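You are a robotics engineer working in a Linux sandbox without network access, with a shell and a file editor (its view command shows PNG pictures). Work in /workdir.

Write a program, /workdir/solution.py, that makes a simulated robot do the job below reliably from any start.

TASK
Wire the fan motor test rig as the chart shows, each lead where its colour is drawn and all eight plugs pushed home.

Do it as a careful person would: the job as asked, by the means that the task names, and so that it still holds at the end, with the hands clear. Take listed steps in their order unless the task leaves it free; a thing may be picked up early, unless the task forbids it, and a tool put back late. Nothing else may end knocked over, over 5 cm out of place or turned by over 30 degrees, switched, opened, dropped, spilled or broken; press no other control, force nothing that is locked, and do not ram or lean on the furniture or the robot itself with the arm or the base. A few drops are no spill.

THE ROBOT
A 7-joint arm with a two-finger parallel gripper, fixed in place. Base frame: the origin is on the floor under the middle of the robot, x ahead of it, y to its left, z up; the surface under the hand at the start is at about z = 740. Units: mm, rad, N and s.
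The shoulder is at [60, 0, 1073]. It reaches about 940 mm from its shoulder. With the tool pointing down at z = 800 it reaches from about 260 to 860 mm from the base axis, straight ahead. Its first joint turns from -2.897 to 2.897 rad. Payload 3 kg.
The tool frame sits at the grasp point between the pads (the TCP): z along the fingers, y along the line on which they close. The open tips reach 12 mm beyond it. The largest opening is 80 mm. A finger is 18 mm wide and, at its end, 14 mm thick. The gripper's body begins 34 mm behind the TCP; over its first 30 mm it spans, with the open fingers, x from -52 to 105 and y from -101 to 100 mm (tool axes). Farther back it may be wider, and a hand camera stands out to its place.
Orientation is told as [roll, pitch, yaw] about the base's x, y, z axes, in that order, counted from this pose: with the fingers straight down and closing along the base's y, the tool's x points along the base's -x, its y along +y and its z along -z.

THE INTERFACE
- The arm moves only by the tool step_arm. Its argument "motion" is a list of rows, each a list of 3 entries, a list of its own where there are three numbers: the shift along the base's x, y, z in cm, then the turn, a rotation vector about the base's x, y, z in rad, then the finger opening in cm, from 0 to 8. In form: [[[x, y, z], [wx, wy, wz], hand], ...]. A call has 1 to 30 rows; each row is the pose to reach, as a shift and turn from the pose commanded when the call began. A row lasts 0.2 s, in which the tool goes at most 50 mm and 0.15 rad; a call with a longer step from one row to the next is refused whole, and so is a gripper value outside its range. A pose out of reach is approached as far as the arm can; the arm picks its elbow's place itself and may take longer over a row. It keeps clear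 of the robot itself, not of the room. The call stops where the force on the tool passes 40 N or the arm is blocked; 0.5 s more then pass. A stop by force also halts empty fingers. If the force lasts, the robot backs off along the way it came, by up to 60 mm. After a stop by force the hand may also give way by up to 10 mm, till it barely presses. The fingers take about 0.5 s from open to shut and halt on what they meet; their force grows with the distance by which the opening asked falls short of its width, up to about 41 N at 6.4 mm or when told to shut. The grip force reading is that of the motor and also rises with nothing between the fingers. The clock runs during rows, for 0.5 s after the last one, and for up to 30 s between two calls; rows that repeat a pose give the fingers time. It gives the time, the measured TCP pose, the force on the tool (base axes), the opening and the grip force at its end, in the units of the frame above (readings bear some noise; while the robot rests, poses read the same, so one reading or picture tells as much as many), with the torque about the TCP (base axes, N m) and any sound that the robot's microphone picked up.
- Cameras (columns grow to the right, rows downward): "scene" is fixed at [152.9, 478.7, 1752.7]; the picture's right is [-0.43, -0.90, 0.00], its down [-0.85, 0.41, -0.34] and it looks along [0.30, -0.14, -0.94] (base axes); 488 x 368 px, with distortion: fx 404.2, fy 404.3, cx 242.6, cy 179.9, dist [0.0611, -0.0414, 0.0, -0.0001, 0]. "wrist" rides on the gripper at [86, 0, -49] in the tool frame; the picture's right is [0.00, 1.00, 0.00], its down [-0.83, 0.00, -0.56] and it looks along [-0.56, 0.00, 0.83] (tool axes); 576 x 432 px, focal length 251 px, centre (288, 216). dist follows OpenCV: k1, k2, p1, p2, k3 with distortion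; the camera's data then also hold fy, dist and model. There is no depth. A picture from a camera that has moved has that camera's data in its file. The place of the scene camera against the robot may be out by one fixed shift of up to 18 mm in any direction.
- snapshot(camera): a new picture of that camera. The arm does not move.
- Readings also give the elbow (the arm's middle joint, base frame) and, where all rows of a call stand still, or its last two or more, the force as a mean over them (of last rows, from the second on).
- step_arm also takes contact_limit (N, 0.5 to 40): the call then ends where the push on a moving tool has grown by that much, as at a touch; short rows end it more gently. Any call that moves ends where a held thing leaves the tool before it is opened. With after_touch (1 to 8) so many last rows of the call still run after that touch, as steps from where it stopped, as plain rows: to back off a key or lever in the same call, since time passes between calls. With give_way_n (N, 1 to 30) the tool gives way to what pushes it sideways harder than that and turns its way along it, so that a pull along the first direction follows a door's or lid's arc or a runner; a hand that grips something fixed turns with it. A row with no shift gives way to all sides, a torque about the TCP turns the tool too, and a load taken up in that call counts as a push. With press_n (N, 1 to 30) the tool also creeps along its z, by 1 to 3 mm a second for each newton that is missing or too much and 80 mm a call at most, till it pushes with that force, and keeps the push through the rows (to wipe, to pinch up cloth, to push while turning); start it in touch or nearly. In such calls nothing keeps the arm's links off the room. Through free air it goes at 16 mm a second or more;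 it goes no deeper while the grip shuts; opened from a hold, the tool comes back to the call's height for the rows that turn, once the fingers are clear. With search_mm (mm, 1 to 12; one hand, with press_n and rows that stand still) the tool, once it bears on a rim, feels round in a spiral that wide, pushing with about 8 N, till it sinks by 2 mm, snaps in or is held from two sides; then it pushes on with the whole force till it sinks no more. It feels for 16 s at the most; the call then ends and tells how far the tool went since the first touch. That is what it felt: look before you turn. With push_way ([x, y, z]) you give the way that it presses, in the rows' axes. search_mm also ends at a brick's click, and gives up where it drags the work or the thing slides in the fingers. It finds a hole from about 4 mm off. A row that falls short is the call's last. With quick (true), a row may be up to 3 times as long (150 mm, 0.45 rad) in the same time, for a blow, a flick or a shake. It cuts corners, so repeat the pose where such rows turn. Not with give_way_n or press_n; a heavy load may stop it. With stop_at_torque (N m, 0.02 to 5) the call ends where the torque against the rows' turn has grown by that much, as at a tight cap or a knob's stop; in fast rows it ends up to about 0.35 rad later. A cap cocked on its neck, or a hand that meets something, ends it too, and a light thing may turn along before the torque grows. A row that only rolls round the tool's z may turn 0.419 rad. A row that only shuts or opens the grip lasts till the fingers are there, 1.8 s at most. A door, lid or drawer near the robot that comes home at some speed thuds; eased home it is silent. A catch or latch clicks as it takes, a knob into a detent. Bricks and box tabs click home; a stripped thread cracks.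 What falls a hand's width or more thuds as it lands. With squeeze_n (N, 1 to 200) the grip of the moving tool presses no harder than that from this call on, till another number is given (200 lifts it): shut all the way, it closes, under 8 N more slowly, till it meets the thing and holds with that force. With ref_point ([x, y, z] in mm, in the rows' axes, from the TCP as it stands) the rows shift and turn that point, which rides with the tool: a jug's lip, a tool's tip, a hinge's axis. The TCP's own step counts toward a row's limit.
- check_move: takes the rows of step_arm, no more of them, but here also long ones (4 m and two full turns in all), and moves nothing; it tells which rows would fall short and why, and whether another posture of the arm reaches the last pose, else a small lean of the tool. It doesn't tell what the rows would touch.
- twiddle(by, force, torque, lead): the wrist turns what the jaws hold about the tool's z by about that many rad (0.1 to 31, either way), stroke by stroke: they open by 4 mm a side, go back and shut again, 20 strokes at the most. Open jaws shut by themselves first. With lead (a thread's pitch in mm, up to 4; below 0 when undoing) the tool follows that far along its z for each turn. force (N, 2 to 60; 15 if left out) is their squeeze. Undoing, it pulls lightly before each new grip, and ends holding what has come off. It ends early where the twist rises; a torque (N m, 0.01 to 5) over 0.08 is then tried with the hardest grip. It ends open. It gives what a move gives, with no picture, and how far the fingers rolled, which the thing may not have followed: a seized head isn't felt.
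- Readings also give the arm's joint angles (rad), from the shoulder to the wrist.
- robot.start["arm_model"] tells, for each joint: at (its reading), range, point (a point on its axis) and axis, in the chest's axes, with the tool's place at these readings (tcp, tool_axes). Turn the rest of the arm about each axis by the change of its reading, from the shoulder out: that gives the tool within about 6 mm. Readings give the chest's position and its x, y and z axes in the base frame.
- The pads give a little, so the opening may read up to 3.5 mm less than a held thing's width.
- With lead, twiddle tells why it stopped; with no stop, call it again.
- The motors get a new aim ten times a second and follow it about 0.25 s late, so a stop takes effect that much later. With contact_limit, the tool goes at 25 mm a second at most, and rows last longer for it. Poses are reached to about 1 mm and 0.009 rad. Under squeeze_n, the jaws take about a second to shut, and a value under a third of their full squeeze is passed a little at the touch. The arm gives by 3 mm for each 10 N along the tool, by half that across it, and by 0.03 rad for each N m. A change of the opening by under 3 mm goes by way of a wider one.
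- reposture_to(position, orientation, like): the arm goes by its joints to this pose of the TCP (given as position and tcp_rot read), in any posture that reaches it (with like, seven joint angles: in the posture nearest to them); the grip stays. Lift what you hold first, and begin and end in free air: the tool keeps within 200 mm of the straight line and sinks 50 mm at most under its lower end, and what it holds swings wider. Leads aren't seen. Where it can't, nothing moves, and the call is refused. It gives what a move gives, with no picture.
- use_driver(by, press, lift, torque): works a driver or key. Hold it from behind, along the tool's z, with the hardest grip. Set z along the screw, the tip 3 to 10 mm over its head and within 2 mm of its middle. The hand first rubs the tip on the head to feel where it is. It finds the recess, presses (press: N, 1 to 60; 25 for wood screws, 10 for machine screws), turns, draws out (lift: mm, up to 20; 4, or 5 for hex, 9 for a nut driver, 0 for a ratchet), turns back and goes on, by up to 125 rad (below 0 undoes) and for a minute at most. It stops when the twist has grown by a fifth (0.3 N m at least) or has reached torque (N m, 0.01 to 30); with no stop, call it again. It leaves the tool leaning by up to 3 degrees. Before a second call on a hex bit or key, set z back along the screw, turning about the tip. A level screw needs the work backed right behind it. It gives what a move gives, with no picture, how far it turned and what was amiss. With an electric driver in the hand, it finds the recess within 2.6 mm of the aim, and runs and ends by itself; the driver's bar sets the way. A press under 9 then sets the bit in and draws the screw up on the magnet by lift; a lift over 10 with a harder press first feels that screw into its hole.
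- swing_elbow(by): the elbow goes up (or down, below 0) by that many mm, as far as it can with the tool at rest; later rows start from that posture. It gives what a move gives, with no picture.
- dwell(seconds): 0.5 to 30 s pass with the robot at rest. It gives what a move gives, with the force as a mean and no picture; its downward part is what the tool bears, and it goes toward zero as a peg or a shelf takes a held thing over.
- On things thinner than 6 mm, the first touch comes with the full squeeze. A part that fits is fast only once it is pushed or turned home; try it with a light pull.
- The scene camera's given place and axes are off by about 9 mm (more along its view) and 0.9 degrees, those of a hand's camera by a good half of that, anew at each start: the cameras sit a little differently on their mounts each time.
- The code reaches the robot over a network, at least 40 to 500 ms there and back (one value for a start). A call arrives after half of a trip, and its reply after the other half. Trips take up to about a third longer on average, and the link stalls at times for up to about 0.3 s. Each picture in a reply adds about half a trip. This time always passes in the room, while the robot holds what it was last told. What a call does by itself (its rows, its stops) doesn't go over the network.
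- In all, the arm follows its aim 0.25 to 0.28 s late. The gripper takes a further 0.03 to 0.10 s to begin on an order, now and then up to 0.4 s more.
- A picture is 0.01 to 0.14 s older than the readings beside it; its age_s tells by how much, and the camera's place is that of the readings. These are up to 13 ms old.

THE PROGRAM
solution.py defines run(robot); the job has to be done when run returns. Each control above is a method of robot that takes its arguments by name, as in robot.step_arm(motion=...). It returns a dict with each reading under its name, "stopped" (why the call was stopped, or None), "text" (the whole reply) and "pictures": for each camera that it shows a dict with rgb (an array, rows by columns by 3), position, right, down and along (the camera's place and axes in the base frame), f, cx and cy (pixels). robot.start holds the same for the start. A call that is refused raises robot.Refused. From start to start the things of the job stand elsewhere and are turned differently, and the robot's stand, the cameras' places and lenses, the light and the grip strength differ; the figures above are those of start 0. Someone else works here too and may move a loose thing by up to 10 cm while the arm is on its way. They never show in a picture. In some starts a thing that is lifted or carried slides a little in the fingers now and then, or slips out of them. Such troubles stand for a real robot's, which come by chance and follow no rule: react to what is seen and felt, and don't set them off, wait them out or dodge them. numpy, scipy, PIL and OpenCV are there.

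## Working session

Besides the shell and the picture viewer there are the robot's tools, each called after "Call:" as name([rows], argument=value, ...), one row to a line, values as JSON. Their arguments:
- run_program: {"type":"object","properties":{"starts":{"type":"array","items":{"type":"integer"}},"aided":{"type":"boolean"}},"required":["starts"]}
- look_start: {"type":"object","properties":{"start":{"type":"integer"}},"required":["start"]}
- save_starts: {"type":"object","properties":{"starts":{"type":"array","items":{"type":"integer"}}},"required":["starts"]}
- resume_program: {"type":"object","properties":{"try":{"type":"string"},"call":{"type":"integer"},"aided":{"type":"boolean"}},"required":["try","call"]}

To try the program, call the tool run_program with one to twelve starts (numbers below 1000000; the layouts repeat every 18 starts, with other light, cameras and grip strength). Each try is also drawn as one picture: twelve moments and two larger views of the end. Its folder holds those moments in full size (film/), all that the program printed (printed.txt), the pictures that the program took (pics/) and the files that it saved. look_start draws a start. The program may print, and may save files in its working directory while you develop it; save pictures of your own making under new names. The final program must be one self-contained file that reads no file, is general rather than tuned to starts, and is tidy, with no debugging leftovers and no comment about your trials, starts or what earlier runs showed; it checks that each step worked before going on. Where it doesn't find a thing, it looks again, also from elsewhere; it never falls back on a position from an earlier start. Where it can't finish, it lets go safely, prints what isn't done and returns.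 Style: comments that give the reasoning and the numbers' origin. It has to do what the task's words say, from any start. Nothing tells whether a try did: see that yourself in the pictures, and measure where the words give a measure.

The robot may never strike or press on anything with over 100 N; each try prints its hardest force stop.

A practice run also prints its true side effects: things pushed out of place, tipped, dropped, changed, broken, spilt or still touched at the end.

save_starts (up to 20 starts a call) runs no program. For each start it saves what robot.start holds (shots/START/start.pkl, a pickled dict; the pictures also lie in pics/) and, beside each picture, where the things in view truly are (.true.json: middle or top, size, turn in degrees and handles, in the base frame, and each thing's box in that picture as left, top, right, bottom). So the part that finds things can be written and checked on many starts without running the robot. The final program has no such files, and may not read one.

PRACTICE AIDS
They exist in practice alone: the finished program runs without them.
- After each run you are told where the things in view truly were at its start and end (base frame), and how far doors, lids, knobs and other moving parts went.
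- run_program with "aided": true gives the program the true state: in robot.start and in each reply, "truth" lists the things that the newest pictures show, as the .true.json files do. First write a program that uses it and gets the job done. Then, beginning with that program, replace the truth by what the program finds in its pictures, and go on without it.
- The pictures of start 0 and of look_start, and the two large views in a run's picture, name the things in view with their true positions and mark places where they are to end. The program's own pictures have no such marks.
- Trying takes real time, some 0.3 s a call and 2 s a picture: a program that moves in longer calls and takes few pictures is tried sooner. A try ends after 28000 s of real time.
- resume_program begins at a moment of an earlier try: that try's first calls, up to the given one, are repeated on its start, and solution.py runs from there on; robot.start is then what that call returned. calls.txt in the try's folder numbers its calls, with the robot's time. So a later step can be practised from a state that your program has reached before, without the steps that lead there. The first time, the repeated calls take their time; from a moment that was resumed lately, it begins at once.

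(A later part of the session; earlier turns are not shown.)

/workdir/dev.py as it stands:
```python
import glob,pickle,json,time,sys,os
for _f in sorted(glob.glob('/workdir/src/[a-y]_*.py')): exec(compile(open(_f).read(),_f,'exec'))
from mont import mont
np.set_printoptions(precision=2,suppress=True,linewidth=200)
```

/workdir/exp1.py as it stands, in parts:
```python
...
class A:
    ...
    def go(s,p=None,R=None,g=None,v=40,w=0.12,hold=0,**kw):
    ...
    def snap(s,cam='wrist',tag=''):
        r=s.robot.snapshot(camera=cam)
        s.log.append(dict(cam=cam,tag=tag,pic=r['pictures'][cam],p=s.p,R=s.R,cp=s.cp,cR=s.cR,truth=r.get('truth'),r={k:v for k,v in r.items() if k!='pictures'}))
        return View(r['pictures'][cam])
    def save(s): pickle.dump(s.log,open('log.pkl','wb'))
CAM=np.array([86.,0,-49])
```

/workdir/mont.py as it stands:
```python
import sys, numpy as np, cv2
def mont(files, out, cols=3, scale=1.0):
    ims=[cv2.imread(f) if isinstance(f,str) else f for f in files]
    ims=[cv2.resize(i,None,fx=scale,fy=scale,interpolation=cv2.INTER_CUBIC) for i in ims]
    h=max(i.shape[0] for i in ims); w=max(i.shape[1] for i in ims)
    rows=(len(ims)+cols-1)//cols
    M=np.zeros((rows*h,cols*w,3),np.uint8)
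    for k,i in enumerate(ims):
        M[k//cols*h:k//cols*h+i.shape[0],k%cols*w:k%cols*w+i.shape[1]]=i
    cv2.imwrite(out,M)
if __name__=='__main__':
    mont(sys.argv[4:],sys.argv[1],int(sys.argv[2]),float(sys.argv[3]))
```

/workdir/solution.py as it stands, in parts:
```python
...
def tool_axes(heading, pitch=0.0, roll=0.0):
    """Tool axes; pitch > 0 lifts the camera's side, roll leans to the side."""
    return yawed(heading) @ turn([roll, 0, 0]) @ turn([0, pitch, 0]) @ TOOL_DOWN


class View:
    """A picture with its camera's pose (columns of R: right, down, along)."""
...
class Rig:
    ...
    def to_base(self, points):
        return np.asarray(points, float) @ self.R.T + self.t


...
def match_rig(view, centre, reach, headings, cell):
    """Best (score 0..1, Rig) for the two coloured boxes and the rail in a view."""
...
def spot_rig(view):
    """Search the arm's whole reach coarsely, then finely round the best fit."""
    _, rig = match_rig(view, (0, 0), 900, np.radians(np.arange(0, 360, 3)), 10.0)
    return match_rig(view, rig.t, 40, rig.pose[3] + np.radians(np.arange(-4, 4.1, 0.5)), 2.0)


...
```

Call:
run_program(starts=[15], aided=true)

```text
start 15: the program ran to its end; ended at 50 s after 43 calls; force stops 0; side effects: none; picture: runs/008_start15/film.png
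truly, at the start (base frame, mm): red test lead middle [371.0, 555.0, 760.0]; red plug middle [319.0, 719.0, 747.0], turned -71.0 degrees; red plug middle [530.0, 443.0, 748.0], turned -166.0 degrees; yellow test lead middle [336.0, 524.0, 750.0]; yellow plug middle [189.0, 674.0, 747.0], turned 145.0 degrees; yellow plug middle [465.0, 496.0, 768.0], turned 56.0 degrees; blue test lead middle [651.0, 52.0, 753.0]; blue plug middle [654.0, 82.0, 747.0], turned -164.0 degrees; blue plug middle [698.0, 156.0, 747.0], turned 132.0 degrees; black test lead middle [445.0, 285.0, 745.0]; black plug middle [440.0, 387.0, 747.0], turned 92.0 degrees; black plug middle [493.0, 381.0, 747.0], turned 11.0 degrees
truly, at the end (base frame, mm): red test lead middle [371.0, 555.0, 759.0]; red plug middle [319.0, 719.0, 747.0], turned -72.0 degrees; red plug middle [530.0, 443.0, 748.0], turned -165.0 degrees; yellow test lead middle [399.0, 522.0, 768.0]; yellow plug middle [362.0, 681.0, 800.0], turned 46.0 degrees; yellow plug middle [460.0, 511.0, 754.0], turned 51.0 degrees; blue test lead middle [651.0, 52.0, 753.0]; blue plug middle [654.0, 82.0, 747.0], turned -164.0 degrees; blue plug middle [698.0, 156.0, 747.0], turned 132.0 degrees; black test lead middle [445.0, 285.0, 745.0]; black plug middle [440.0, 387.0, 747.0], turned 92.0 degrees; black plug middle [493.0, 381.0, 747.0], turned 11.0 degrees
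8.8  279.6   14.1] [-0.1, 0.1, 0.4] [0.15, -0.15, 0.25] 30.2 0.1 None [(array([-236.1,  272.4,    7. ]), 97.0, 90), (array([-49.4,  61.7,  14. ]), 6.0, 65)]
left [-218.8  279.7   74.6] [0.4, -0.7, 0.7] None 30.2 0.0 None [(array([-237.5,  273.9,    7. ]), 98.0, 90), (array([-50.1,  62.4,  14. ]), 6.0, 66)]
down [-217.4  280.    17. ] [1.0, -0.4, 0.1] None 30.2 0.0 None [(array([-237.5,  273.9,    7. ]), 98.0, 90)]
shut [-217.2  280.2   17.4] [1.4, 0.2, 1.5] [0.15, 0.05, 1.37] 13.1 37.5 None [(array([-241.1,  276. ,    8. ]), 133.0, 92)]
up [-217.7  280.5   96.5] [-0.5, -1.0, -0.2] None 13.1 36.6 None [(array([-241.8,  276.7,   87. ]), 132.0, 92)]
turned [-108.4  272.3  135.6] [-0.2, -0.6, -0.2] None 13.1 36.4 None [(array([-98.9, 268.2, 111. ]), 2.0, 2), (array([-50.1,  62.4,  14. ]), 5.0, 65)]
over [-10.8 255.1 104.8] [0.3, 0.2, 0.3] None 13.1 36.8 None [(array([ -1.3, 251.2,  81. ]), 2.0, 2), (array([-49.4,  61.7,  14. ]), 6.0, 66)]
STOP stopped in row 4: the force on the tool changed by as much as was asked; the commanded pose now lies on the row's line, as far along as the tool got [ 0.6  0.9 -8.6]
touch [-10.5 254.8 102.1] [0.1, -0.1, 0.6] None 13.1 37.0 None [(array([ -0.6, 250.5,  78. ]), 2.0, 2), (array([-49.4,  61.7,  14. ]), 6.0, 66)]
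time: 43.5
position: [350.9, 676.2, 823.9]
tcp_rot: [-0.004, -0.81, 0.782]
force: [0.0, 0.2, 1.1]
mean force: [0.79, -0.17, 7.02]
torque: [-0.04, -0.05, 0.0]
grip_width: 13.1
finger_force: 36.5
joint angles: [1.778, 1.019, -0.827, 1.747, -0.869, -0.223, 1.649]
elbow: [59.0, 305.9, 1190.6]
joints allow a turn about the tool's z of: [4.189, -5.76]
the tool went since the first touch: [0.2, 1.2, -17.8]
chest position: [-0.1, 0.2, 1073.0]
chest axes: [[1.0, 0.0, 0.0], [0.0, 1.0, 0.0], [0.0, 0.0, 1.0]]
heard: snap
stopped in row 10: it sank and bears again, or is held from two sides; the commanded pose is now the measured one
search [ -9.8 255.7  83.9] [0.0, 0.2, 1.1] [0.79, -0.17, 7.02] 13.1 36.5 None [(array([  1.5, 251.2,  60. ]), 1.0, 0), (array([-49.4,  61.7,  14. ]), 6.0, 65)]
open [ -9.8 255.7  83.9] [0.7, 0.9, 0.1] [0.2, -0.02, 0.12] 24.1 0.1 None [(array([  1.5, 251.2,  60. ]), 1.0, 0), (array([-49.4,  61.7,  14. ]), 6.0, 65)]
back [-53.1 255.8 124.7] [0.1, -0.2, -0.7] None 24.1 0.0 None [(array([  1.5, 251.2,  60. ]), 1.0, 0), (array([-49.4,  61.7,  14. ]), 6.0, 65)]
end [-151.2  199.8  199.8] [-0.3, -0.8, 0.6] None 80.0 0.0 None [(array([  1.5, 251.2,  60. ]), 1.0, 0), (array([-49.4,  61.7,  14. ]), 6.0, 65)]
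```

```bash
cd /workdir; head -6 runs/008_start15/printed.txt | cut -c1-220; python3 - <<'E'
from dev import *
L=pickle.load(open('runs/008_start15/log.pkl','rb'))
W=[l['pic']['rgb'][...,::-1] for l in L if l['cam']=='wrist']; S=[l['pic']['rgb'][...,::-1] for l in L if l['cam']=='scene']
mont([W[i] for i in (1,2,4,6,8,9,10,12,14)]+[S[2],S[4],S[6]],'v/a.png',3)
E
```

```text
down [-112.9  377.    15. ] [-0.2, -0.2, -0.1] None 30.1 0.0 None [(array([-126.5,  367.9,    7. ]), 100.0, 90), (array([-56.5,  47.6,  28. ]), 11.0, 15)]
shut [-113.   376.9   15. ] [0.1, 0.2, -0.8] [0.0, 0.12, -0.08] 13.0 37.5 None [(array([-127.2,  367.2,    8. ]), 119.0, 90), (array([-53.7,  46.2,  25. ]), 6.0, 12)]
up [-113.1  377.8   53.3] [0.6, -0.3, -0.8] None 13.0 36.9 None [(array([-127.2,  368.6,   46. ]), 122.0, 90), (array([-53.7,  47.6,  25. ]), 6.0, 12)]
placed [-218.8  279.6   14.1] [0.0, -0.4, 0.5] None 13.0 37.0 None [(array([-235.4,  274.6,    7. ]), 101.0, 90), (array([-49.4,  61.7,  14. ]), 6.0, 66)]
open [-218.8  279.6   14.1] [-0.1, 0.1, 0.4] [0.15, -0.15, 0.25] 30.2 0.1 None [(array([-236.1,  272.4,    7. ]), 97.0, 90), (array([-49.4,  61.7,  14. ]), 6.0, 65)]
left [-218.8  279.7   74.6] [0.4, -0.7, 0.7] None 30.2 0.0 None [(array([-237.5,  273.9,    7. ]), 98.0, 90), (array([-50.1,  62.4,  14. ]), 6.0, 66)]
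```

View /workdir/v/a.png

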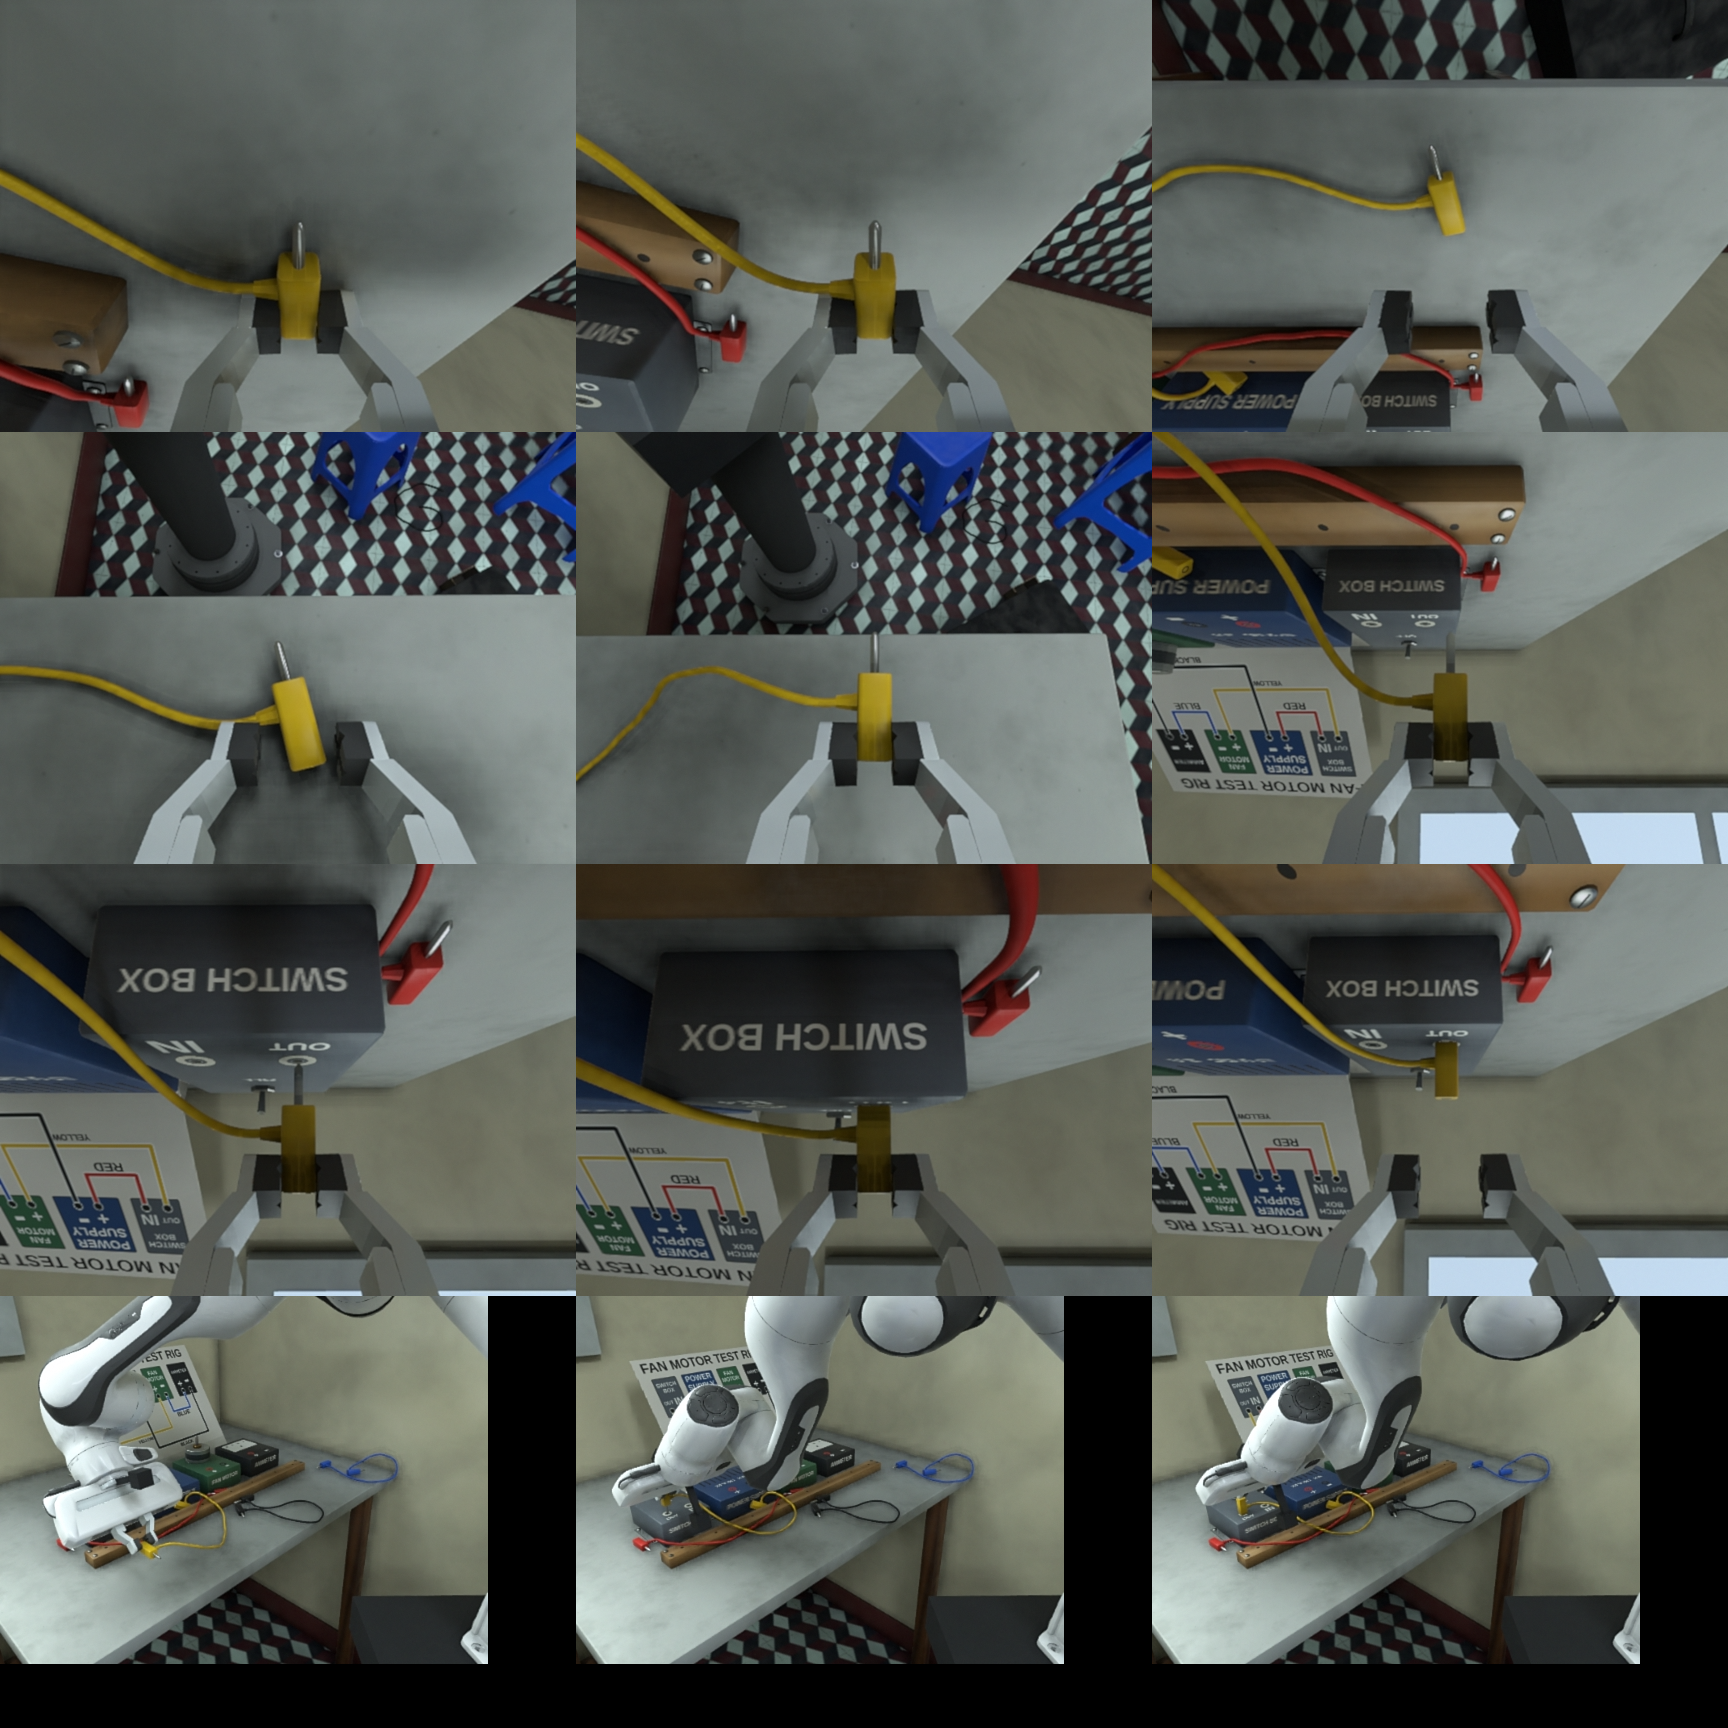

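```bash
cd /workdir
cat > exp2.py <<'E'
def run(robot):
    a=A(robot)
    sc,rig=max((spot_rig(View(robot.start['pictures'][c])) for c in('scene','wrist')),key=lambda x:x[0])
    st={'h':np.degrees(-rig.pose[3])}
    def look(cam,heading,pitch,roll=0,tag=''):
        R=rig.R@tool_axes(*np.radians([heading,pitch,roll]))
        if abs(heading-st['h'])>120:
            a.go(rig.to_base([-230,50,260]),rig.R@tool_axes(np.radians((heading+st['h'])/2)))
        st['h']=heading
        a.go(rig.to_base(cam)-R@CAM,R); print(tag,cam,heading,a.r['joint angles']); return a.snap(tag=tag)
    v=look([-250,0,380],0,10,tag='over')
    sc,rig=match_rig(v,rig.t,60,rig.pose[3]+np.radians(np.arange(-6,6.1,.5)),2.0)
    print(sc,rig.pose)
    a.log[-1]['rig']=rig.pose
    look([-220,-60,340],0,-20,tag='chart')
    look([-250,-300,250],-15,10,tag='B')
    for y in (-150,0,150,300): look([-240,y,250],0,10,tag='B')
    look([-190,380,250],0,0,tag='B')
    for y in (360,210,70,-70,-200,-320): look([-45,y,240],180,22,tag='A')
    look([-130,-330,220],100,22,tag='c')
    look([-130,-100,200],90,0,tag='c')
    look([-130,100,200],-70,0,tag='c')
    if START:
        r=robot.check_move(motion=[[[0,0,-5],[0,0,0],8],[[50,50,0],[0,0,0],8],[[0,0,0],[0,0,-2.0],8]]); print(r)
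        r=robot.check_move(motion=[[[0,0,-5],[0,0,0],8],[[0,0,0],[0,0,2.0],8],[[0,0,0],[0,0,4.0],8]]); print(r)
        p=rig.to_base([-250,50,280]); 
        r=robot.reposture_to(position=list(p),orientation=[0,0,rig.pose[3]],like=[np.arctan2(p[1],p[0]-60),0,0,2.2,0,1,0]); print(r)
    a.save()
START=1
E
cat src/[a-y]_*.py exp1.py exp2.py > solution.py
```

```text
(no output)
```

Call:
run_program(starts=[32,24])

```text
start 32: the program ran to its end; ended at 49 s after 39 calls; force stops 0; side effects: none; picture: runs/009_start32/film.png
truly, at the start (base frame, mm): red test lead middle [332.0, 600.0, 758.0]; red plug middle [292.0, 667.0, 747.0], turned -101.0 degrees; red plug middle [438.0, 604.0, 753.0], turned 169.0 degrees; yellow test lead middle [498.0, 468.0, 760.0]; yellow plug middle [454.0, 574.0, 770.0], turned 133.0 degrees; yellow plug middle [583.0, 447.0, 769.0], turned 118.0 degrees; blue test lead middle [736.0, 327.0, 786.0]; blue plug middle [669.0, 374.0, 748.0], turned -122.0 degrees; black test lead middle [681.0, 234.0, 757.0]; black plug middle [786.0, 162.0, 747.0], turned 162.0 degrees; black plug middle [628.0, 358.0, 770.0], turned -45.0 degrees
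truly, at the end (base frame, mm): red test lead middle [332.0, 600.0, 758.0]; red plug middle [292.0, 667.0, 747.0], turned -101.0 degrees; red plug middle [438.0, 604.0, 753.0], turned 169.0 degrees; yellow test lead middle [498.0, 468.0, 760.0]; yellow plug middle [454.0, 574.0, 770.0], turned 133.0 degrees; yellow plug middle [583.0, 447.0, 769.0], turned 118.0 degrees; blue test lead middle [736.0, 327.0, 786.0]; blue plug middle [703.0, 334.0, 747.0], turned -120.0 degrees; blue plug middle [669.0, 374.0, 748.0], turned -122.0 degrees; black test lead middle [681.0, 234.0, 757.0]; black plug middle [786.0, 162.0, 747.0], turned 162.0 degrees; black plug middle [628.0, 358.0, 770.0], turned -45.0 degrees
-0.176, 1.773, 0.033, 1.314, -0.08]
0.3749498523129497 [604.91555255 492.42104631 740.           0.76794487]
chart [-220, -60, 340] 0 [0.827, 0.066, -0.202, 2.124, 0.106, 0.609, -0.215]
B [-250, -300, 250] -15 [0.538, 0.599, -0.377, 1.609, 0.18, 1.141, -0.393]
B [-240, -150, 250] 0 [0.771, 0.419, -0.314, 1.876, 0.087, 1.031, -0.347]
B [-240, 0, 250] 0 [0.93, 0.346, -0.218, 1.977, 0.077, 1.002, -0.093]
B [-240, 150, 250] 0 [1.119, 0.375, -0.155, 1.923, 0.106, 1.021, 0.141]
B [-240, 300, 250] 0 [1.246, 0.499, -0.058, 1.721, 0.112, 1.084, 0.368]
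B [-190, 380, 250] 0 [1.321, 0.675, -0.054, 1.415, 0.035, 1.058, 0.497]
A [-45, 360, 240] 180 [1.14, 0.576, 0.136, 1.803, -0.55, 0.485, -2.213]
A [-45, 210, 240] 180 [0.906, 0.431, 0.133, 2.066, -0.494, 0.307, -2.442]
A [-45, 70, 240] 180 [0.581, 0.382, 0.23, 2.178, -0.398, 0.223, -2.758]
A [-45, -70, 240] 180 [0.234, 0.408, 0.36, 2.166, -0.234, 0.225, -3.15]
A [-45, -200, 240] 180 [-0.044, 0.508, 0.459, 2.032, -0.183, 0.304, -3.419]
A [-45, -320, 240] 180 [-0.374, 0.724, 0.677, 1.787, -0.436, 0.473, -3.445]
c [-130, -330, 220] 100 [0.353, 0.515, -0.01, 1.916, -0.595, 0.571, -1.682]
c [-130, -100, 200] 90 [0.464, 0.421, 0.251, 2.002, -0.157, 0.742, -1.527]
c [-130, 100, 200] -70 [0.702, 0.483, 0.063, 1.888, -0.04, 0.77, 1.241]
{'stopped': None, 'text': 'would fall short: row 2, 3 (row 2: the arm is stretched; short by 533.0 mm and 0.0 rad; another posture of the arm reaches the last pose)', 'would fall short': 'row 2, 3 (row 2: the arm is stretched; short by 533.0 mm and 0.0 rad; another posture of the arm reaches the last pose)', 'pictures': {}}
{'stopped': None, 'text': 'every row is in reach', 'every row is in reach': '', 'pictures': {}}
{'stopped': None, 'text': 'time: 49.0\nposition: [389.9, 354.5, 1020.6]\ntcp_rot: [0.002, -0.004, 0.77]\nforce: [-0.4, 0.1, -0.6]\ntorque: [0.0, 0.0, 0.0]\ngrip_width: 79.8\nfinger_force: 0.1\njoint angles: [0.745, -0.129, 0.075, 2.358, 0.016, 0.909, 0.04]\nelbow: [85.2, 33.2, 1394.1]\nchest position: [-0.1, -0.1, 1072.9]\nchest axes: [[1.0, 0.0, 0.0], [0.0, 1.0, 0.0], [0.0, 0.0, 1.0]]', 'time': 49.0, 'position': [389.9, 354.5, 1020.6], 'tcp_rot': [0.002, -0.004, 0.77], 'force': [-0.4, 0.1, -0.6], 'torque': [0.0, 0.0, 0.0], 'grip_width': 79.8, 'finger_force': 0.1, 'joint angles': [0.745, -0.129, 0.075, 2.358, 0.016, 0.909, 0.04], 'elbow':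 [85.2, 33.2, 1394.1], 'chest position': [-0.1, -0.1, 1072.9], 'chest axes': [[1.0, 0.0, 0.0], [0.0, 1.0, 0.0], [0.0, 0.0, 1.0]], 'pictures': {}}

start 24: the program ran to its end; ended at 55 s after 39 calls; force stops 0; side effects: none; picture: runs/009_start24/film.png
truly, at the start (base frame, mm): red test lead middle [311.0, 472.0, 765.0]; red plug middle [405.0, 429.0, 766.0], turned -74.0 degrees; red plug middle [294.0, 541.0, 747.0], turned -129.0 degrees; yellow test lead middle [353.0, 361.0, 755.0]; yellow plug middle [372.0, 500.0, 766.0], turned -5.0 degrees; yellow plug middle [494.0, 342.0, 766.0], turned -48.0 degrees; blue test lead middle [601.0, 108.0, 753.0]; blue plug middle [709.0, 120.0, 748.0], turned -130.0 degrees; blue plug middle [628.0, 174.0, 770.0], turned -45.0 degrees; black test lead middle [449.0, 247.0, 755.0]; black plug middle [471.0, 303.0, 770.0], turned -45.0 degrees; black plug middle [563.0, 262.0, 767.0], turned 171.0 degrees
truly, at the end (base frame, mm): red test lead middle [311.0, 472.0, 765.0]; red plug middle [405.0, 429.0, 766.0], turned -74.0 degrees; red plug middle [294.0, 541.0, 747.0], turned -129.0 degrees; yellow test lead middle [353.0, 361.0, 755.0]; yellow plug middle [372.0, 500.0, 766.0], turned -5.0 degrees; yellow plug middle [494.0, 342.0, 766.0], turned -48.0 degrees; blue test lead middle [601.0, 108.0, 753.0]; blue plug middle [709.0, 120.0, 748.0], turned -130.0 degrees; blue plug middle [628.0, 174.0, 770.0], turned -45.0 degrees; black test lead middle [449.0, 247.0, 755.0]; black plug middle [471.0, 303.0, 770.0], turned -45.0 degrees; black plug middle [563.0, 262.0, 767.0], turned 171.0 degrees
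17, 2.349, -0.037, 1.213, -0.014]
0.7041755532209366 [493.56085636 403.12491239 740.           0.77667152]
chart [-220, -60, 340] 0 [0.812, -0.36, -0.209, 2.58, -0.026, 0.571, -0.157]
B [-250, -300, 250] -15 [0.611, 0.269, -0.513, 2.128, 0.079, 0.944, -0.464]
B [-240, -150, 250] 0 [0.789, 0.038, -0.368, 2.405, -0.059, 0.866, -0.314]
B [-240, 0, 250] 0 [0.929, -0.042, -0.19, 2.498, -0.019, 0.86, -0.019]
B [-240, 150, 250] 0 [1.072, 0.012, -0.007, 2.435, 0.063, 0.864, 0.244]
B [-240, 300, 250] 0 [1.283, 0.173, 0.056, 2.22, 0.108, 0.899, 0.489]
B [-190, 380, 250] 0 [1.353, 0.335, 0.07, 1.97, -0.035, 0.843, 0.668]
A [-45, 360, 240] 180 [1.422, 0.302, -0.038, 2.232, -0.639, 0.354, -1.958]
A [-45, 210, 240] 180 [1.206, 0.141, -0.11, 2.505, -0.686, 0.162, -2.159]
A [-45, 70, 240] 180 [0.901, 0.07, -0.077, 2.653, -0.407, 0.035, -2.69]
A [-45, -70, 240] 180 [0.29, 0.084, 0.367, 2.642, 0.398, 0.04, -3.662]
A [-45, -200, 240] 180 [-0.552, 0.243, 0.864, 2.513, 0.012, 0.129, -3.665]
A [-45, -320, 240] 180 [-0.749, 0.457, 0.857, 2.272, -0.271, 0.281, -3.665]
c [-130, -330, 220] 100 [0.188, 0.223, 0.016, 2.386, -0.836, 0.38, -1.557]
c [-130, -100, 200] 90 [0.328, 0.075, 0.374, 2.52, -0.047, 0.555, -1.604]
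c [-130, 100, 200] -70 [0.068, 0.182, 0.696, 2.424, -0.211, 0.588, 1.381]
{'stopped': None, 'text': 'would fall short: row 2, 3 (row 2: the arm is stretched; short by 392.0 mm and 0.0 rad; another posture of the arm reaches the last pose)', 'would fall short': 'row 2, 3 (row 2: the arm is stretched; short by 392.0 mm and 0.0 rad; another posture of the arm reaches the last pose)', 'pictures': {}}
{'stopped': None, 'text': 'every row is in reach', 'every row is in reach': '', 'pictures': {}}
{'stopped': None, 'text': 'time: 54.9\nposition: [280.7, 262.8, 1020.0]\ntcp_rot: [0.0, -0.004, 0.78]\nforce: [-0.6, 0.5, -0.9]\ntorque: [0.04, 0.01, 0.0]\ngrip_width: 79.9\nfinger_force: 0.0\njoint angles: [0.85, -0.586, 0.023, 2.775, 0.016, 0.949, 0.08]\nelbow: [-13.0, -77.9, 1383.5]\nchest position: [-0.1, -0.0, 1073.0]\nchest axes: [[1.0, 0.0, 0.0], [0.0, 1.0, 0.0], [0.0, 0.0, 1.0]]', 'time': 54.9, 'position': [280.7, 262.8, 1020.0], 'tcp_rot': [0.0, -0.004, 0.78], 'force': [-0.6, 0.5, -0.9], 'torque': [0.04, 0.01, 0.0], 'grip_width': 79.9, 'finger_force': 0.0, 'joint angles': [0.85, -0.586, 0.023, 2.775, 0.016, 0.949, 0.08], 'elbow': [-13.0, -77.9, 1383.5], 'chest position': [-0.1, -0.0, 1073.0], 'chest axes': [[1.0, 0.0, 0.0], [0.0, 1.0, 0.0], [0.0, 0.0, 1.0]], 'pictures': {}}
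```

```bash
cd /workdir; sed -i 's/^START=1/START=0/; s/ print(tag,cam,heading,a.r\[.joint angles.\]);//; s/^    print(sc,rig.pose)//; s/look(\[-45,y,240\],180,22/look([-45,y,240],165+y\/12,22/' exp2.py; cat src/[a-y]_*.py exp1.py exp2.py > solution.py
```

```text
(no output)
```

Call:
run_program(starts=[54,55,56,57,58,59,61,62])

```text
start 54: the program ran to its end; ended at 55 s after 36 calls; force stops 0; side effects: none; picture: runs/010_start54/film.png
truly, at the start (base frame, mm): red test lead middle [305.0, 566.0, 760.0]; red plug middle [276.0, 709.0, 747.0], turned -123.0 degrees; red plug middle [395.0, 573.0, 747.0], turned -53.0 degrees; yellow test lead middle [353.0, 519.0, 755.0]; yellow plug middle [277.0, 663.0, 748.0], turned -51.0 degrees; yellow plug middle [446.0, 523.0, 747.0], turned 28.0 degrees; blue test lead middle [774.0, 255.0, 783.0]; blue plug middle [821.0, 161.0, 747.0], turned -85.0 degrees; blue plug middle [714.0, 253.0, 747.0], turned -134.0 degrees; black test lead middle [562.0, 412.0, 783.0]; black plug middle [612.0, 368.0, 747.0], turned 79.0 degrees; black plug middle [550.0, 442.0, 766.0], turned 144.0 degrees
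truly, at the end (base frame, mm): red test lead middle [305.0, 566.0, 760.0]; red plug middle [276.0, 709.0, 747.0], turned -123.0 degrees; red plug middle [395.0, 573.0, 747.0], turned -53.0 degrees; yellow test lead middle [353.0, 519.0, 755.0]; yellow plug middle [277.0, 663.0, 748.0], turned -51.0 degrees; yellow plug middle [446.0, 523.0, 747.0], turned 28.0 degrees; blue test lead middle [774.0, 255.0, 783.0]; blue plug middle [821.0, 161.0, 747.0], turned -85.0 degrees; blue plug middle [714.0, 253.0, 747.0], turned -134.0 degrees; black test lead middle [562.0, 412.0, 783.0]; black plug middle [612.0, 368.0, 747.0], turned 79.0 degrees; black plug middle [550.0, 442.0, 766.0], turned 144.0 degrees; wiring chart middle [780.0, 598.0, 890.0], turned -47.0 degrees

start 55: the program ran to its end; ended at 41 s after 36 calls; force stops 0; side effects: none; picture: runs/010_start55/film.png
truly, at the start (base frame, mm): red test lead middle [139.0, 456.0, 739.0]; red plug middle [152.0, 494.0, 747.0], turned 136.0 degrees; red plug middle [192.0, 514.0, 748.0], turned 113.0 degrees; yellow test lead middle [308.0, 556.0, 767.0]; yellow plug middle [287.0, 681.0, 747.0], turned 98.0 degrees; yellow plug middle [409.0, 436.0, 770.0], turned -45.0 degrees; blue test lead middle [797.0, 271.0, 750.0]; blue plug middle [718.0, 225.0, 747.0], turned -68.0 degrees; blue plug middle [753.0, 165.0, 747.0], turned -139.0 degrees; black test lead middle [481.0, 328.0, 755.0]; black plug middle [471.0, 433.0, 749.0], turned 137.0 degrees; black plug middle [583.0, 322.0, 752.0], turned -137.0 degrees
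truly, at the end (base frame, mm): red test lead middle [139.0, 456.0, 739.0]; red plug middle [152.0, 494.0, 747.0], turned 136.0 degrees; red plug middle [192.0, 514.0, 748.0], turned 113.0 degrees; yellow test lead middle [308.0, 556.0, 767.0]; yellow plug middle [287.0, 681.0, 747.0], turned 98.0 degrees; yellow plug middle [409.0, 436.0, 770.0], turned -45.0 degrees; blue test lead middle [797.0, 271.0, 750.0]; blue plug middle [718.0, 225.0, 747.0], turned -68.0 degrees; blue plug middle [753.0, 165.0, 747.0], turned -139.0 degrees; black test lead middle [481.0, 328.0, 755.0]; black plug middle [471.0, 433.0, 749.0], turned 137.0 degrees; black plug middle [583.0, 322.0, 752.0], turned -137.0 degrees; wiring chart middle [693.0, 634.0, 890.0], turned -50.0 degrees

start 56: the program ran to its end; ended at 50 s after 36 calls; force stops 0; side effects: none; picture: runs/010_start56/film.png
truly, at the start (base frame, mm): red test lead middle [386.0, 439.0, 772.0]; red plug middle [443.0, 504.0, 771.0], turned -153.0 degrees; red plug middle [379.0, 509.0, 769.0], turned 75.0 degrees; yellow test lead middle [503.0, 278.0, 754.0]; yellow plug middle [429.0, 416.0, 770.0], turned -45.0 degrees; yellow plug middle [685.0, 219.0, 747.0], turned -156.0 degrees; blue test lead middle [726.0, 67.0, 749.0]; blue plug middle [797.0, 92.0, 747.0], turned 17.0 degrees; blue plug middle [840.0, 64.0, 754.0], turned -163.0 degrees; black test lead middle [637.0, 186.0, 757.0]; black plug middle [657.0, 267.0, 748.0], turned -120.0 degrees; black plug middle [768.0, 125.0, 747.0], turned -177.0 degrees
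truly, at the end (base frame, mm): red test lead middle [386.0, 439.0, 772.0]; red plug middle [443.0, 504.0, 771.0], turned -152.0 degrees; red plug middle [380.0, 509.0, 769.0], turned 75.0 degrees; yellow test lead middle [503.0, 278.0, 754.0]; yellow plug middle [429.0, 416.0, 770.0], turned -45.0 degrees; yellow plug middle [685.0, 219.0, 747.0], turned -156.0 degrees; blue test lead middle [726.0, 67.0, 749.0]; blue plug middle [797.0, 92.0, 747.0], turned 17.0 degrees; blue plug middle [840.0, 64.0, 754.0], turned -163.0 degrees; black test lead middle [637.0, 186.0, 757.0]; black plug middle [657.0, 267.0, 748.0], turned -120.0 degrees; black plug middle [768.0, 125.0, 747.0], turned -177.0 degrees; wiring chart middle [669.0, 624.0, 890.0], turned -42.0 degrees

start 57: the program ran to its end; ended at 53 s after 36 calls; force stops 0; side effects: none; picture: runs/010_start57/film.png
truly, at the start (base frame, mm): red test lead middle [325.0, 463.0, 762.0]; red plug middle [476.0, 431.0, 747.0], turned 26.0 degrees; red plug middle [244.0, 557.0, 748.0], turned 167.0 degrees; yellow test lead middle [487.0, 358.0, 768.0]; yellow plug middle [546.0, 346.0, 773.0], turned 107.0 degrees; yellow plug middle [527.0, 371.0, 764.0], turned 113.0 degrees; blue test lead middle [718.0, 93.0, 747.0]; blue plug middle [780.0, 61.0, 748.0], turned 97.0 degrees; blue plug middle [800.0, 92.0, 749.0], turned 53.0 degrees; black test lead middle [662.0, 179.0, 761.0]; black plug middle [705.0, 67.0, 753.0], turned -131.0 degrees; black plug middle [593.0, 302.0, 747.0], turned -144.0 degrees
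truly, at the end (base frame, mm): red test lead middle [325.0, 463.0, 762.0]; red plug middle [476.0, 431.0, 747.0], turned 26.0 degrees; red plug middle [244.0, 557.0, 748.0], turned 167.0 degrees; yellow test lead middle [487.0, 358.0, 768.0]; yellow plug middle [546.0, 346.0, 773.0], turned 107.0 degrees; yellow plug middle [527.0, 371.0, 764.0], turned 113.0 degrees; blue test lead middle [718.0, 93.0, 747.0]; blue plug middle [780.0, 61.0, 748.0], turned 97.0 degrees; blue plug middle [800.0, 92.0, 749.0], turned 53.0 degrees; black test lead middle [662.0, 179.0, 761.0]; black plug middle [705.0, 67.0, 753.0], turned -131.0 degrees; black plug middle [593.0, 302.0, 747.0], turned -144.0 degrees; wiring chart middle [751.0, 550.0, 890.0], turned -44.0 degrees

start 58: the program ran to its end; ended at 42 s after 36 calls; force stops 0; side effects: none; picture: runs/010_start58/film.png
truly, at the start (base frame, mm): red test lead middle [377.0, 599.0, 763.0]; red plug middle [359.0, 681.0, 763.0], turned -161.0 degrees; red plug middle [537.0, 512.0, 753.0], turned 118.0 degrees; yellow test lead middle [345.0, 689.0, 762.0]; yellow plug middle [401.0, 638.0, 747.0], turned -110.0 degrees; yellow plug middle [327.0, 792.0, 747.0], turned -116.0 degrees; blue test lead middle [591.0, 370.0, 756.0]; blue plug middle [490.0, 555.0, 749.0], turned -128.0 degrees; blue plug middle [705.0, 223.0, 747.0], turned 73.0 degrees; black test lead middle [634.0, 293.0, 751.0]; black plug middle [605.0, 442.0, 766.0], turned -89.0 degrees; black plug middle [756.0, 254.0, 747.0], turned 124.0 degrees
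truly, at the end (base frame, mm): red test lead middle [377.0, 599.0, 763.0]; red plug middle [359.0, 681.0, 763.0], turned -161.0 degrees; red plug middle [537.0, 512.0, 753.0], turned 118.0 degrees; yellow test lead middle [345.0, 689.0, 762.0]; yellow plug middle [401.0, 638.0, 747.0], turned -110.0 degrees; yellow plug middle [327.0, 792.0, 747.0], turned -116.0 degrees; blue test lead middle [591.0, 370.0, 756.0]; blue plug middle [490.0, 555.0, 749.0], turned -128.0 degrees; blue plug middle [705.0, 223.0, 747.0], turned 73.0 degrees; black test lead middle [634.0, 293.0, 751.0]; black plug middle [605.0, 442.0, 766.0], turned -89.0 degrees; black plug middle [756.0, 254.0, 747.0], turned 124.0 degrees; wiring chart middle [712.0, 733.0, 890.0], turned -45.0 degrees

start 59: the program ran to its end; ended at 41 s after 36 calls; force stops 0; side effects: none; picture: runs/010_start59/film.png
truly, at the start (base frame, mm): red test lead middle [249.0, 591.0, 747.0]; red plug middle [226.0, 674.0, 747.0], turned 102.0 degrees; red plug middle [233.0, 714.0, 747.0], turned -67.0 degrees; yellow test lead middle [444.0, 574.0, 784.0]; yellow plug middle [347.0, 681.0, 747.0], turned -76.0 degrees; yellow plug middle [565.0, 442.0, 766.0], turned 117.0 degrees; blue test lead middle [613.0, 277.0, 760.0]; blue plug middle [699.0, 271.0, 752.0], turned -155.0 degrees; black test lead middle [819.0, 91.0, 776.0]; black plug middle [843.0, 155.0, 747.0], turned 170.0 degrees; black plug middle [788.0, 161.0, 747.0], turned -26.0 degrees
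truly, at the end (base frame, mm): red test lead middle [249.0, 591.0, 747.0]; red plug middle [226.0, 674.0, 747.0], turned 102.0 degrees; red plug middle [233.0, 714.0, 747.0], turned -67.0 degrees; yellow test lead middle [444.0, 574.0, 784.0]; yellow plug middle [347.0, 681.0, 747.0], turned -76.0 degrees; yellow plug middle [565.0, 442.0, 766.0], turned 117.0 degrees; blue test lead middle [613.0, 278.0, 759.0]; blue plug middle [699.0, 271.0, 752.0], turned -155.0 degrees; black test lead middle [819.0, 91.0, 776.0]; black plug middle [843.0, 155.0, 747.0], turned 170.0 degrees; black plug middle [788.0, 161.0, 747.0], turned -26.0 degrees; wiring chart middle [753.0, 672.0, 890.0], turned -42.0 degrees
STOP None [ 4.93194866 -2.29764682 -2.98932318]
STOP None [-2.23406852  2.46837036  5.01067682]

start 61: the program ran to its end; ended at 41 s after 36 calls; force stops 0; side effects: none; picture: runs/010_start61/film.png
truly, at the start (base frame, mm): red test lead middle [377.0, 583.0, 773.0]; red plug middle [273.0, 699.0, 747.0], turned 80.0 degrees; red plug middle [373.0, 602.0, 747.0], turned -138.0 degrees; yellow test lead middle [345.0, 523.0, 754.0]; yellow plug middle [494.0, 483.0, 766.0], turned 7.0 degrees; yellow plug middle [198.0, 631.0, 747.0], turned -124.0 degrees; blue test lead middle [628.0, 165.0, 748.0]; blue plug middle [713.0, 181.0, 747.0], turned 86.0 degrees; blue plug middle [671.0, 245.0, 770.0], turned -45.0 degrees; black test lead middle [556.0, 322.0, 774.0]; black plug middle [569.0, 409.0, 747.0], turned 25.0 degrees; black plug middle [702.0, 273.0, 748.0], turned -147.0 degrees
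truly, at the end (base frame, mm): red test lead middle [377.0, 583.0, 773.0]; red plug middle [273.0, 699.0, 747.0], turned 80.0 degrees; red plug middle [373.0, 602.0, 747.0], turned -138.0 degrees; yellow test lead middle [345.0, 523.0, 754.0]; yellow plug middle [494.0, 483.0, 766.0], turned 7.0 degrees; yellow plug middle [198.0, 631.0, 747.0], turned -124.0 degrees; blue test lead middle [628.0, 165.0, 748.0]; blue plug middle [713.0, 181.0, 747.0], turned 86.0 degrees; blue plug middle [671.0, 245.0, 770.0], turned -45.0 degrees; black test lead middle [556.0, 322.0, 774.0]; black plug middle [569.0, 409.0, 747.0], turned 25.0 degrees; black plug middle [702.0, 273.0, 748.0], turned -147.0 degrees; wiring chart middle [766.0, 600.0, 890.0], turned -41.0 degrees

start 62: the program ran to its end; ended at 47 s after 36 calls; force stops 0; side effects: none; picture: runs/010_start62/film.png
truly, at the start (base frame, mm): red test lead middle [373.0, 583.0, 754.0]; red plug middle [411.0, 603.0, 747.0], turned -34.0 degrees; red plug middle [451.0, 648.0, 747.0], turned -16.0 degrees; yellow test lead middle [621.0, 293.0, 780.0]; yellow plug middle [723.0, 268.0, 766.0], turned 30.0 degrees; yellow plug middle [626.0, 261.0, 770.0], turned 138.0 degrees; blue test lead middle [738.0, 77.0, 757.0]; blue plug middle [824.0, 72.0, 747.0], turned 161.0 degrees; blue plug middle [730.0, 148.0, 770.0], turned -45.0 degrees; black test lead middle [710.0, 138.0, 764.0]; black plug middle [774.0, 127.0, 747.0], turned 178.0 degrees; black plug middle [719.0, 180.0, 748.0], turned -10.0 degrees
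truly, at the end (base frame, mm): red test lead middle [373.0, 583.0, 754.0]; red plug middle [411.0, 603.0, 747.0], turned -34.0 degrees; red plug middle [451.0, 648.0, 747.0], turned -16.0 degrees; yellow test lead middle [621.0, 293.0, 780.0]; yellow plug middle [723.0, 268.0, 766.0], turned 30.0 degrees; yellow plug middle [626.0, 261.0, 770.0], turned 138.0 degrees; blue test lead middle [738.0, 77.0, 757.0]; blue plug middle [824.0, 72.0, 747.0], turned 161.0 degrees; blue plug middle [730.0, 148.0, 770.0], turned -45.0 degrees; black test lead middle [710.0, 138.0, 764.0]; black plug middle [774.0, 127.0, 747.0], turned 178.0 degrees; black plug middle [719.0, 180.0, 748.0], turned -10.0 degrees; wiring chart middle [853.0, 494.0, 890.0], turned -40.0 degrees
```

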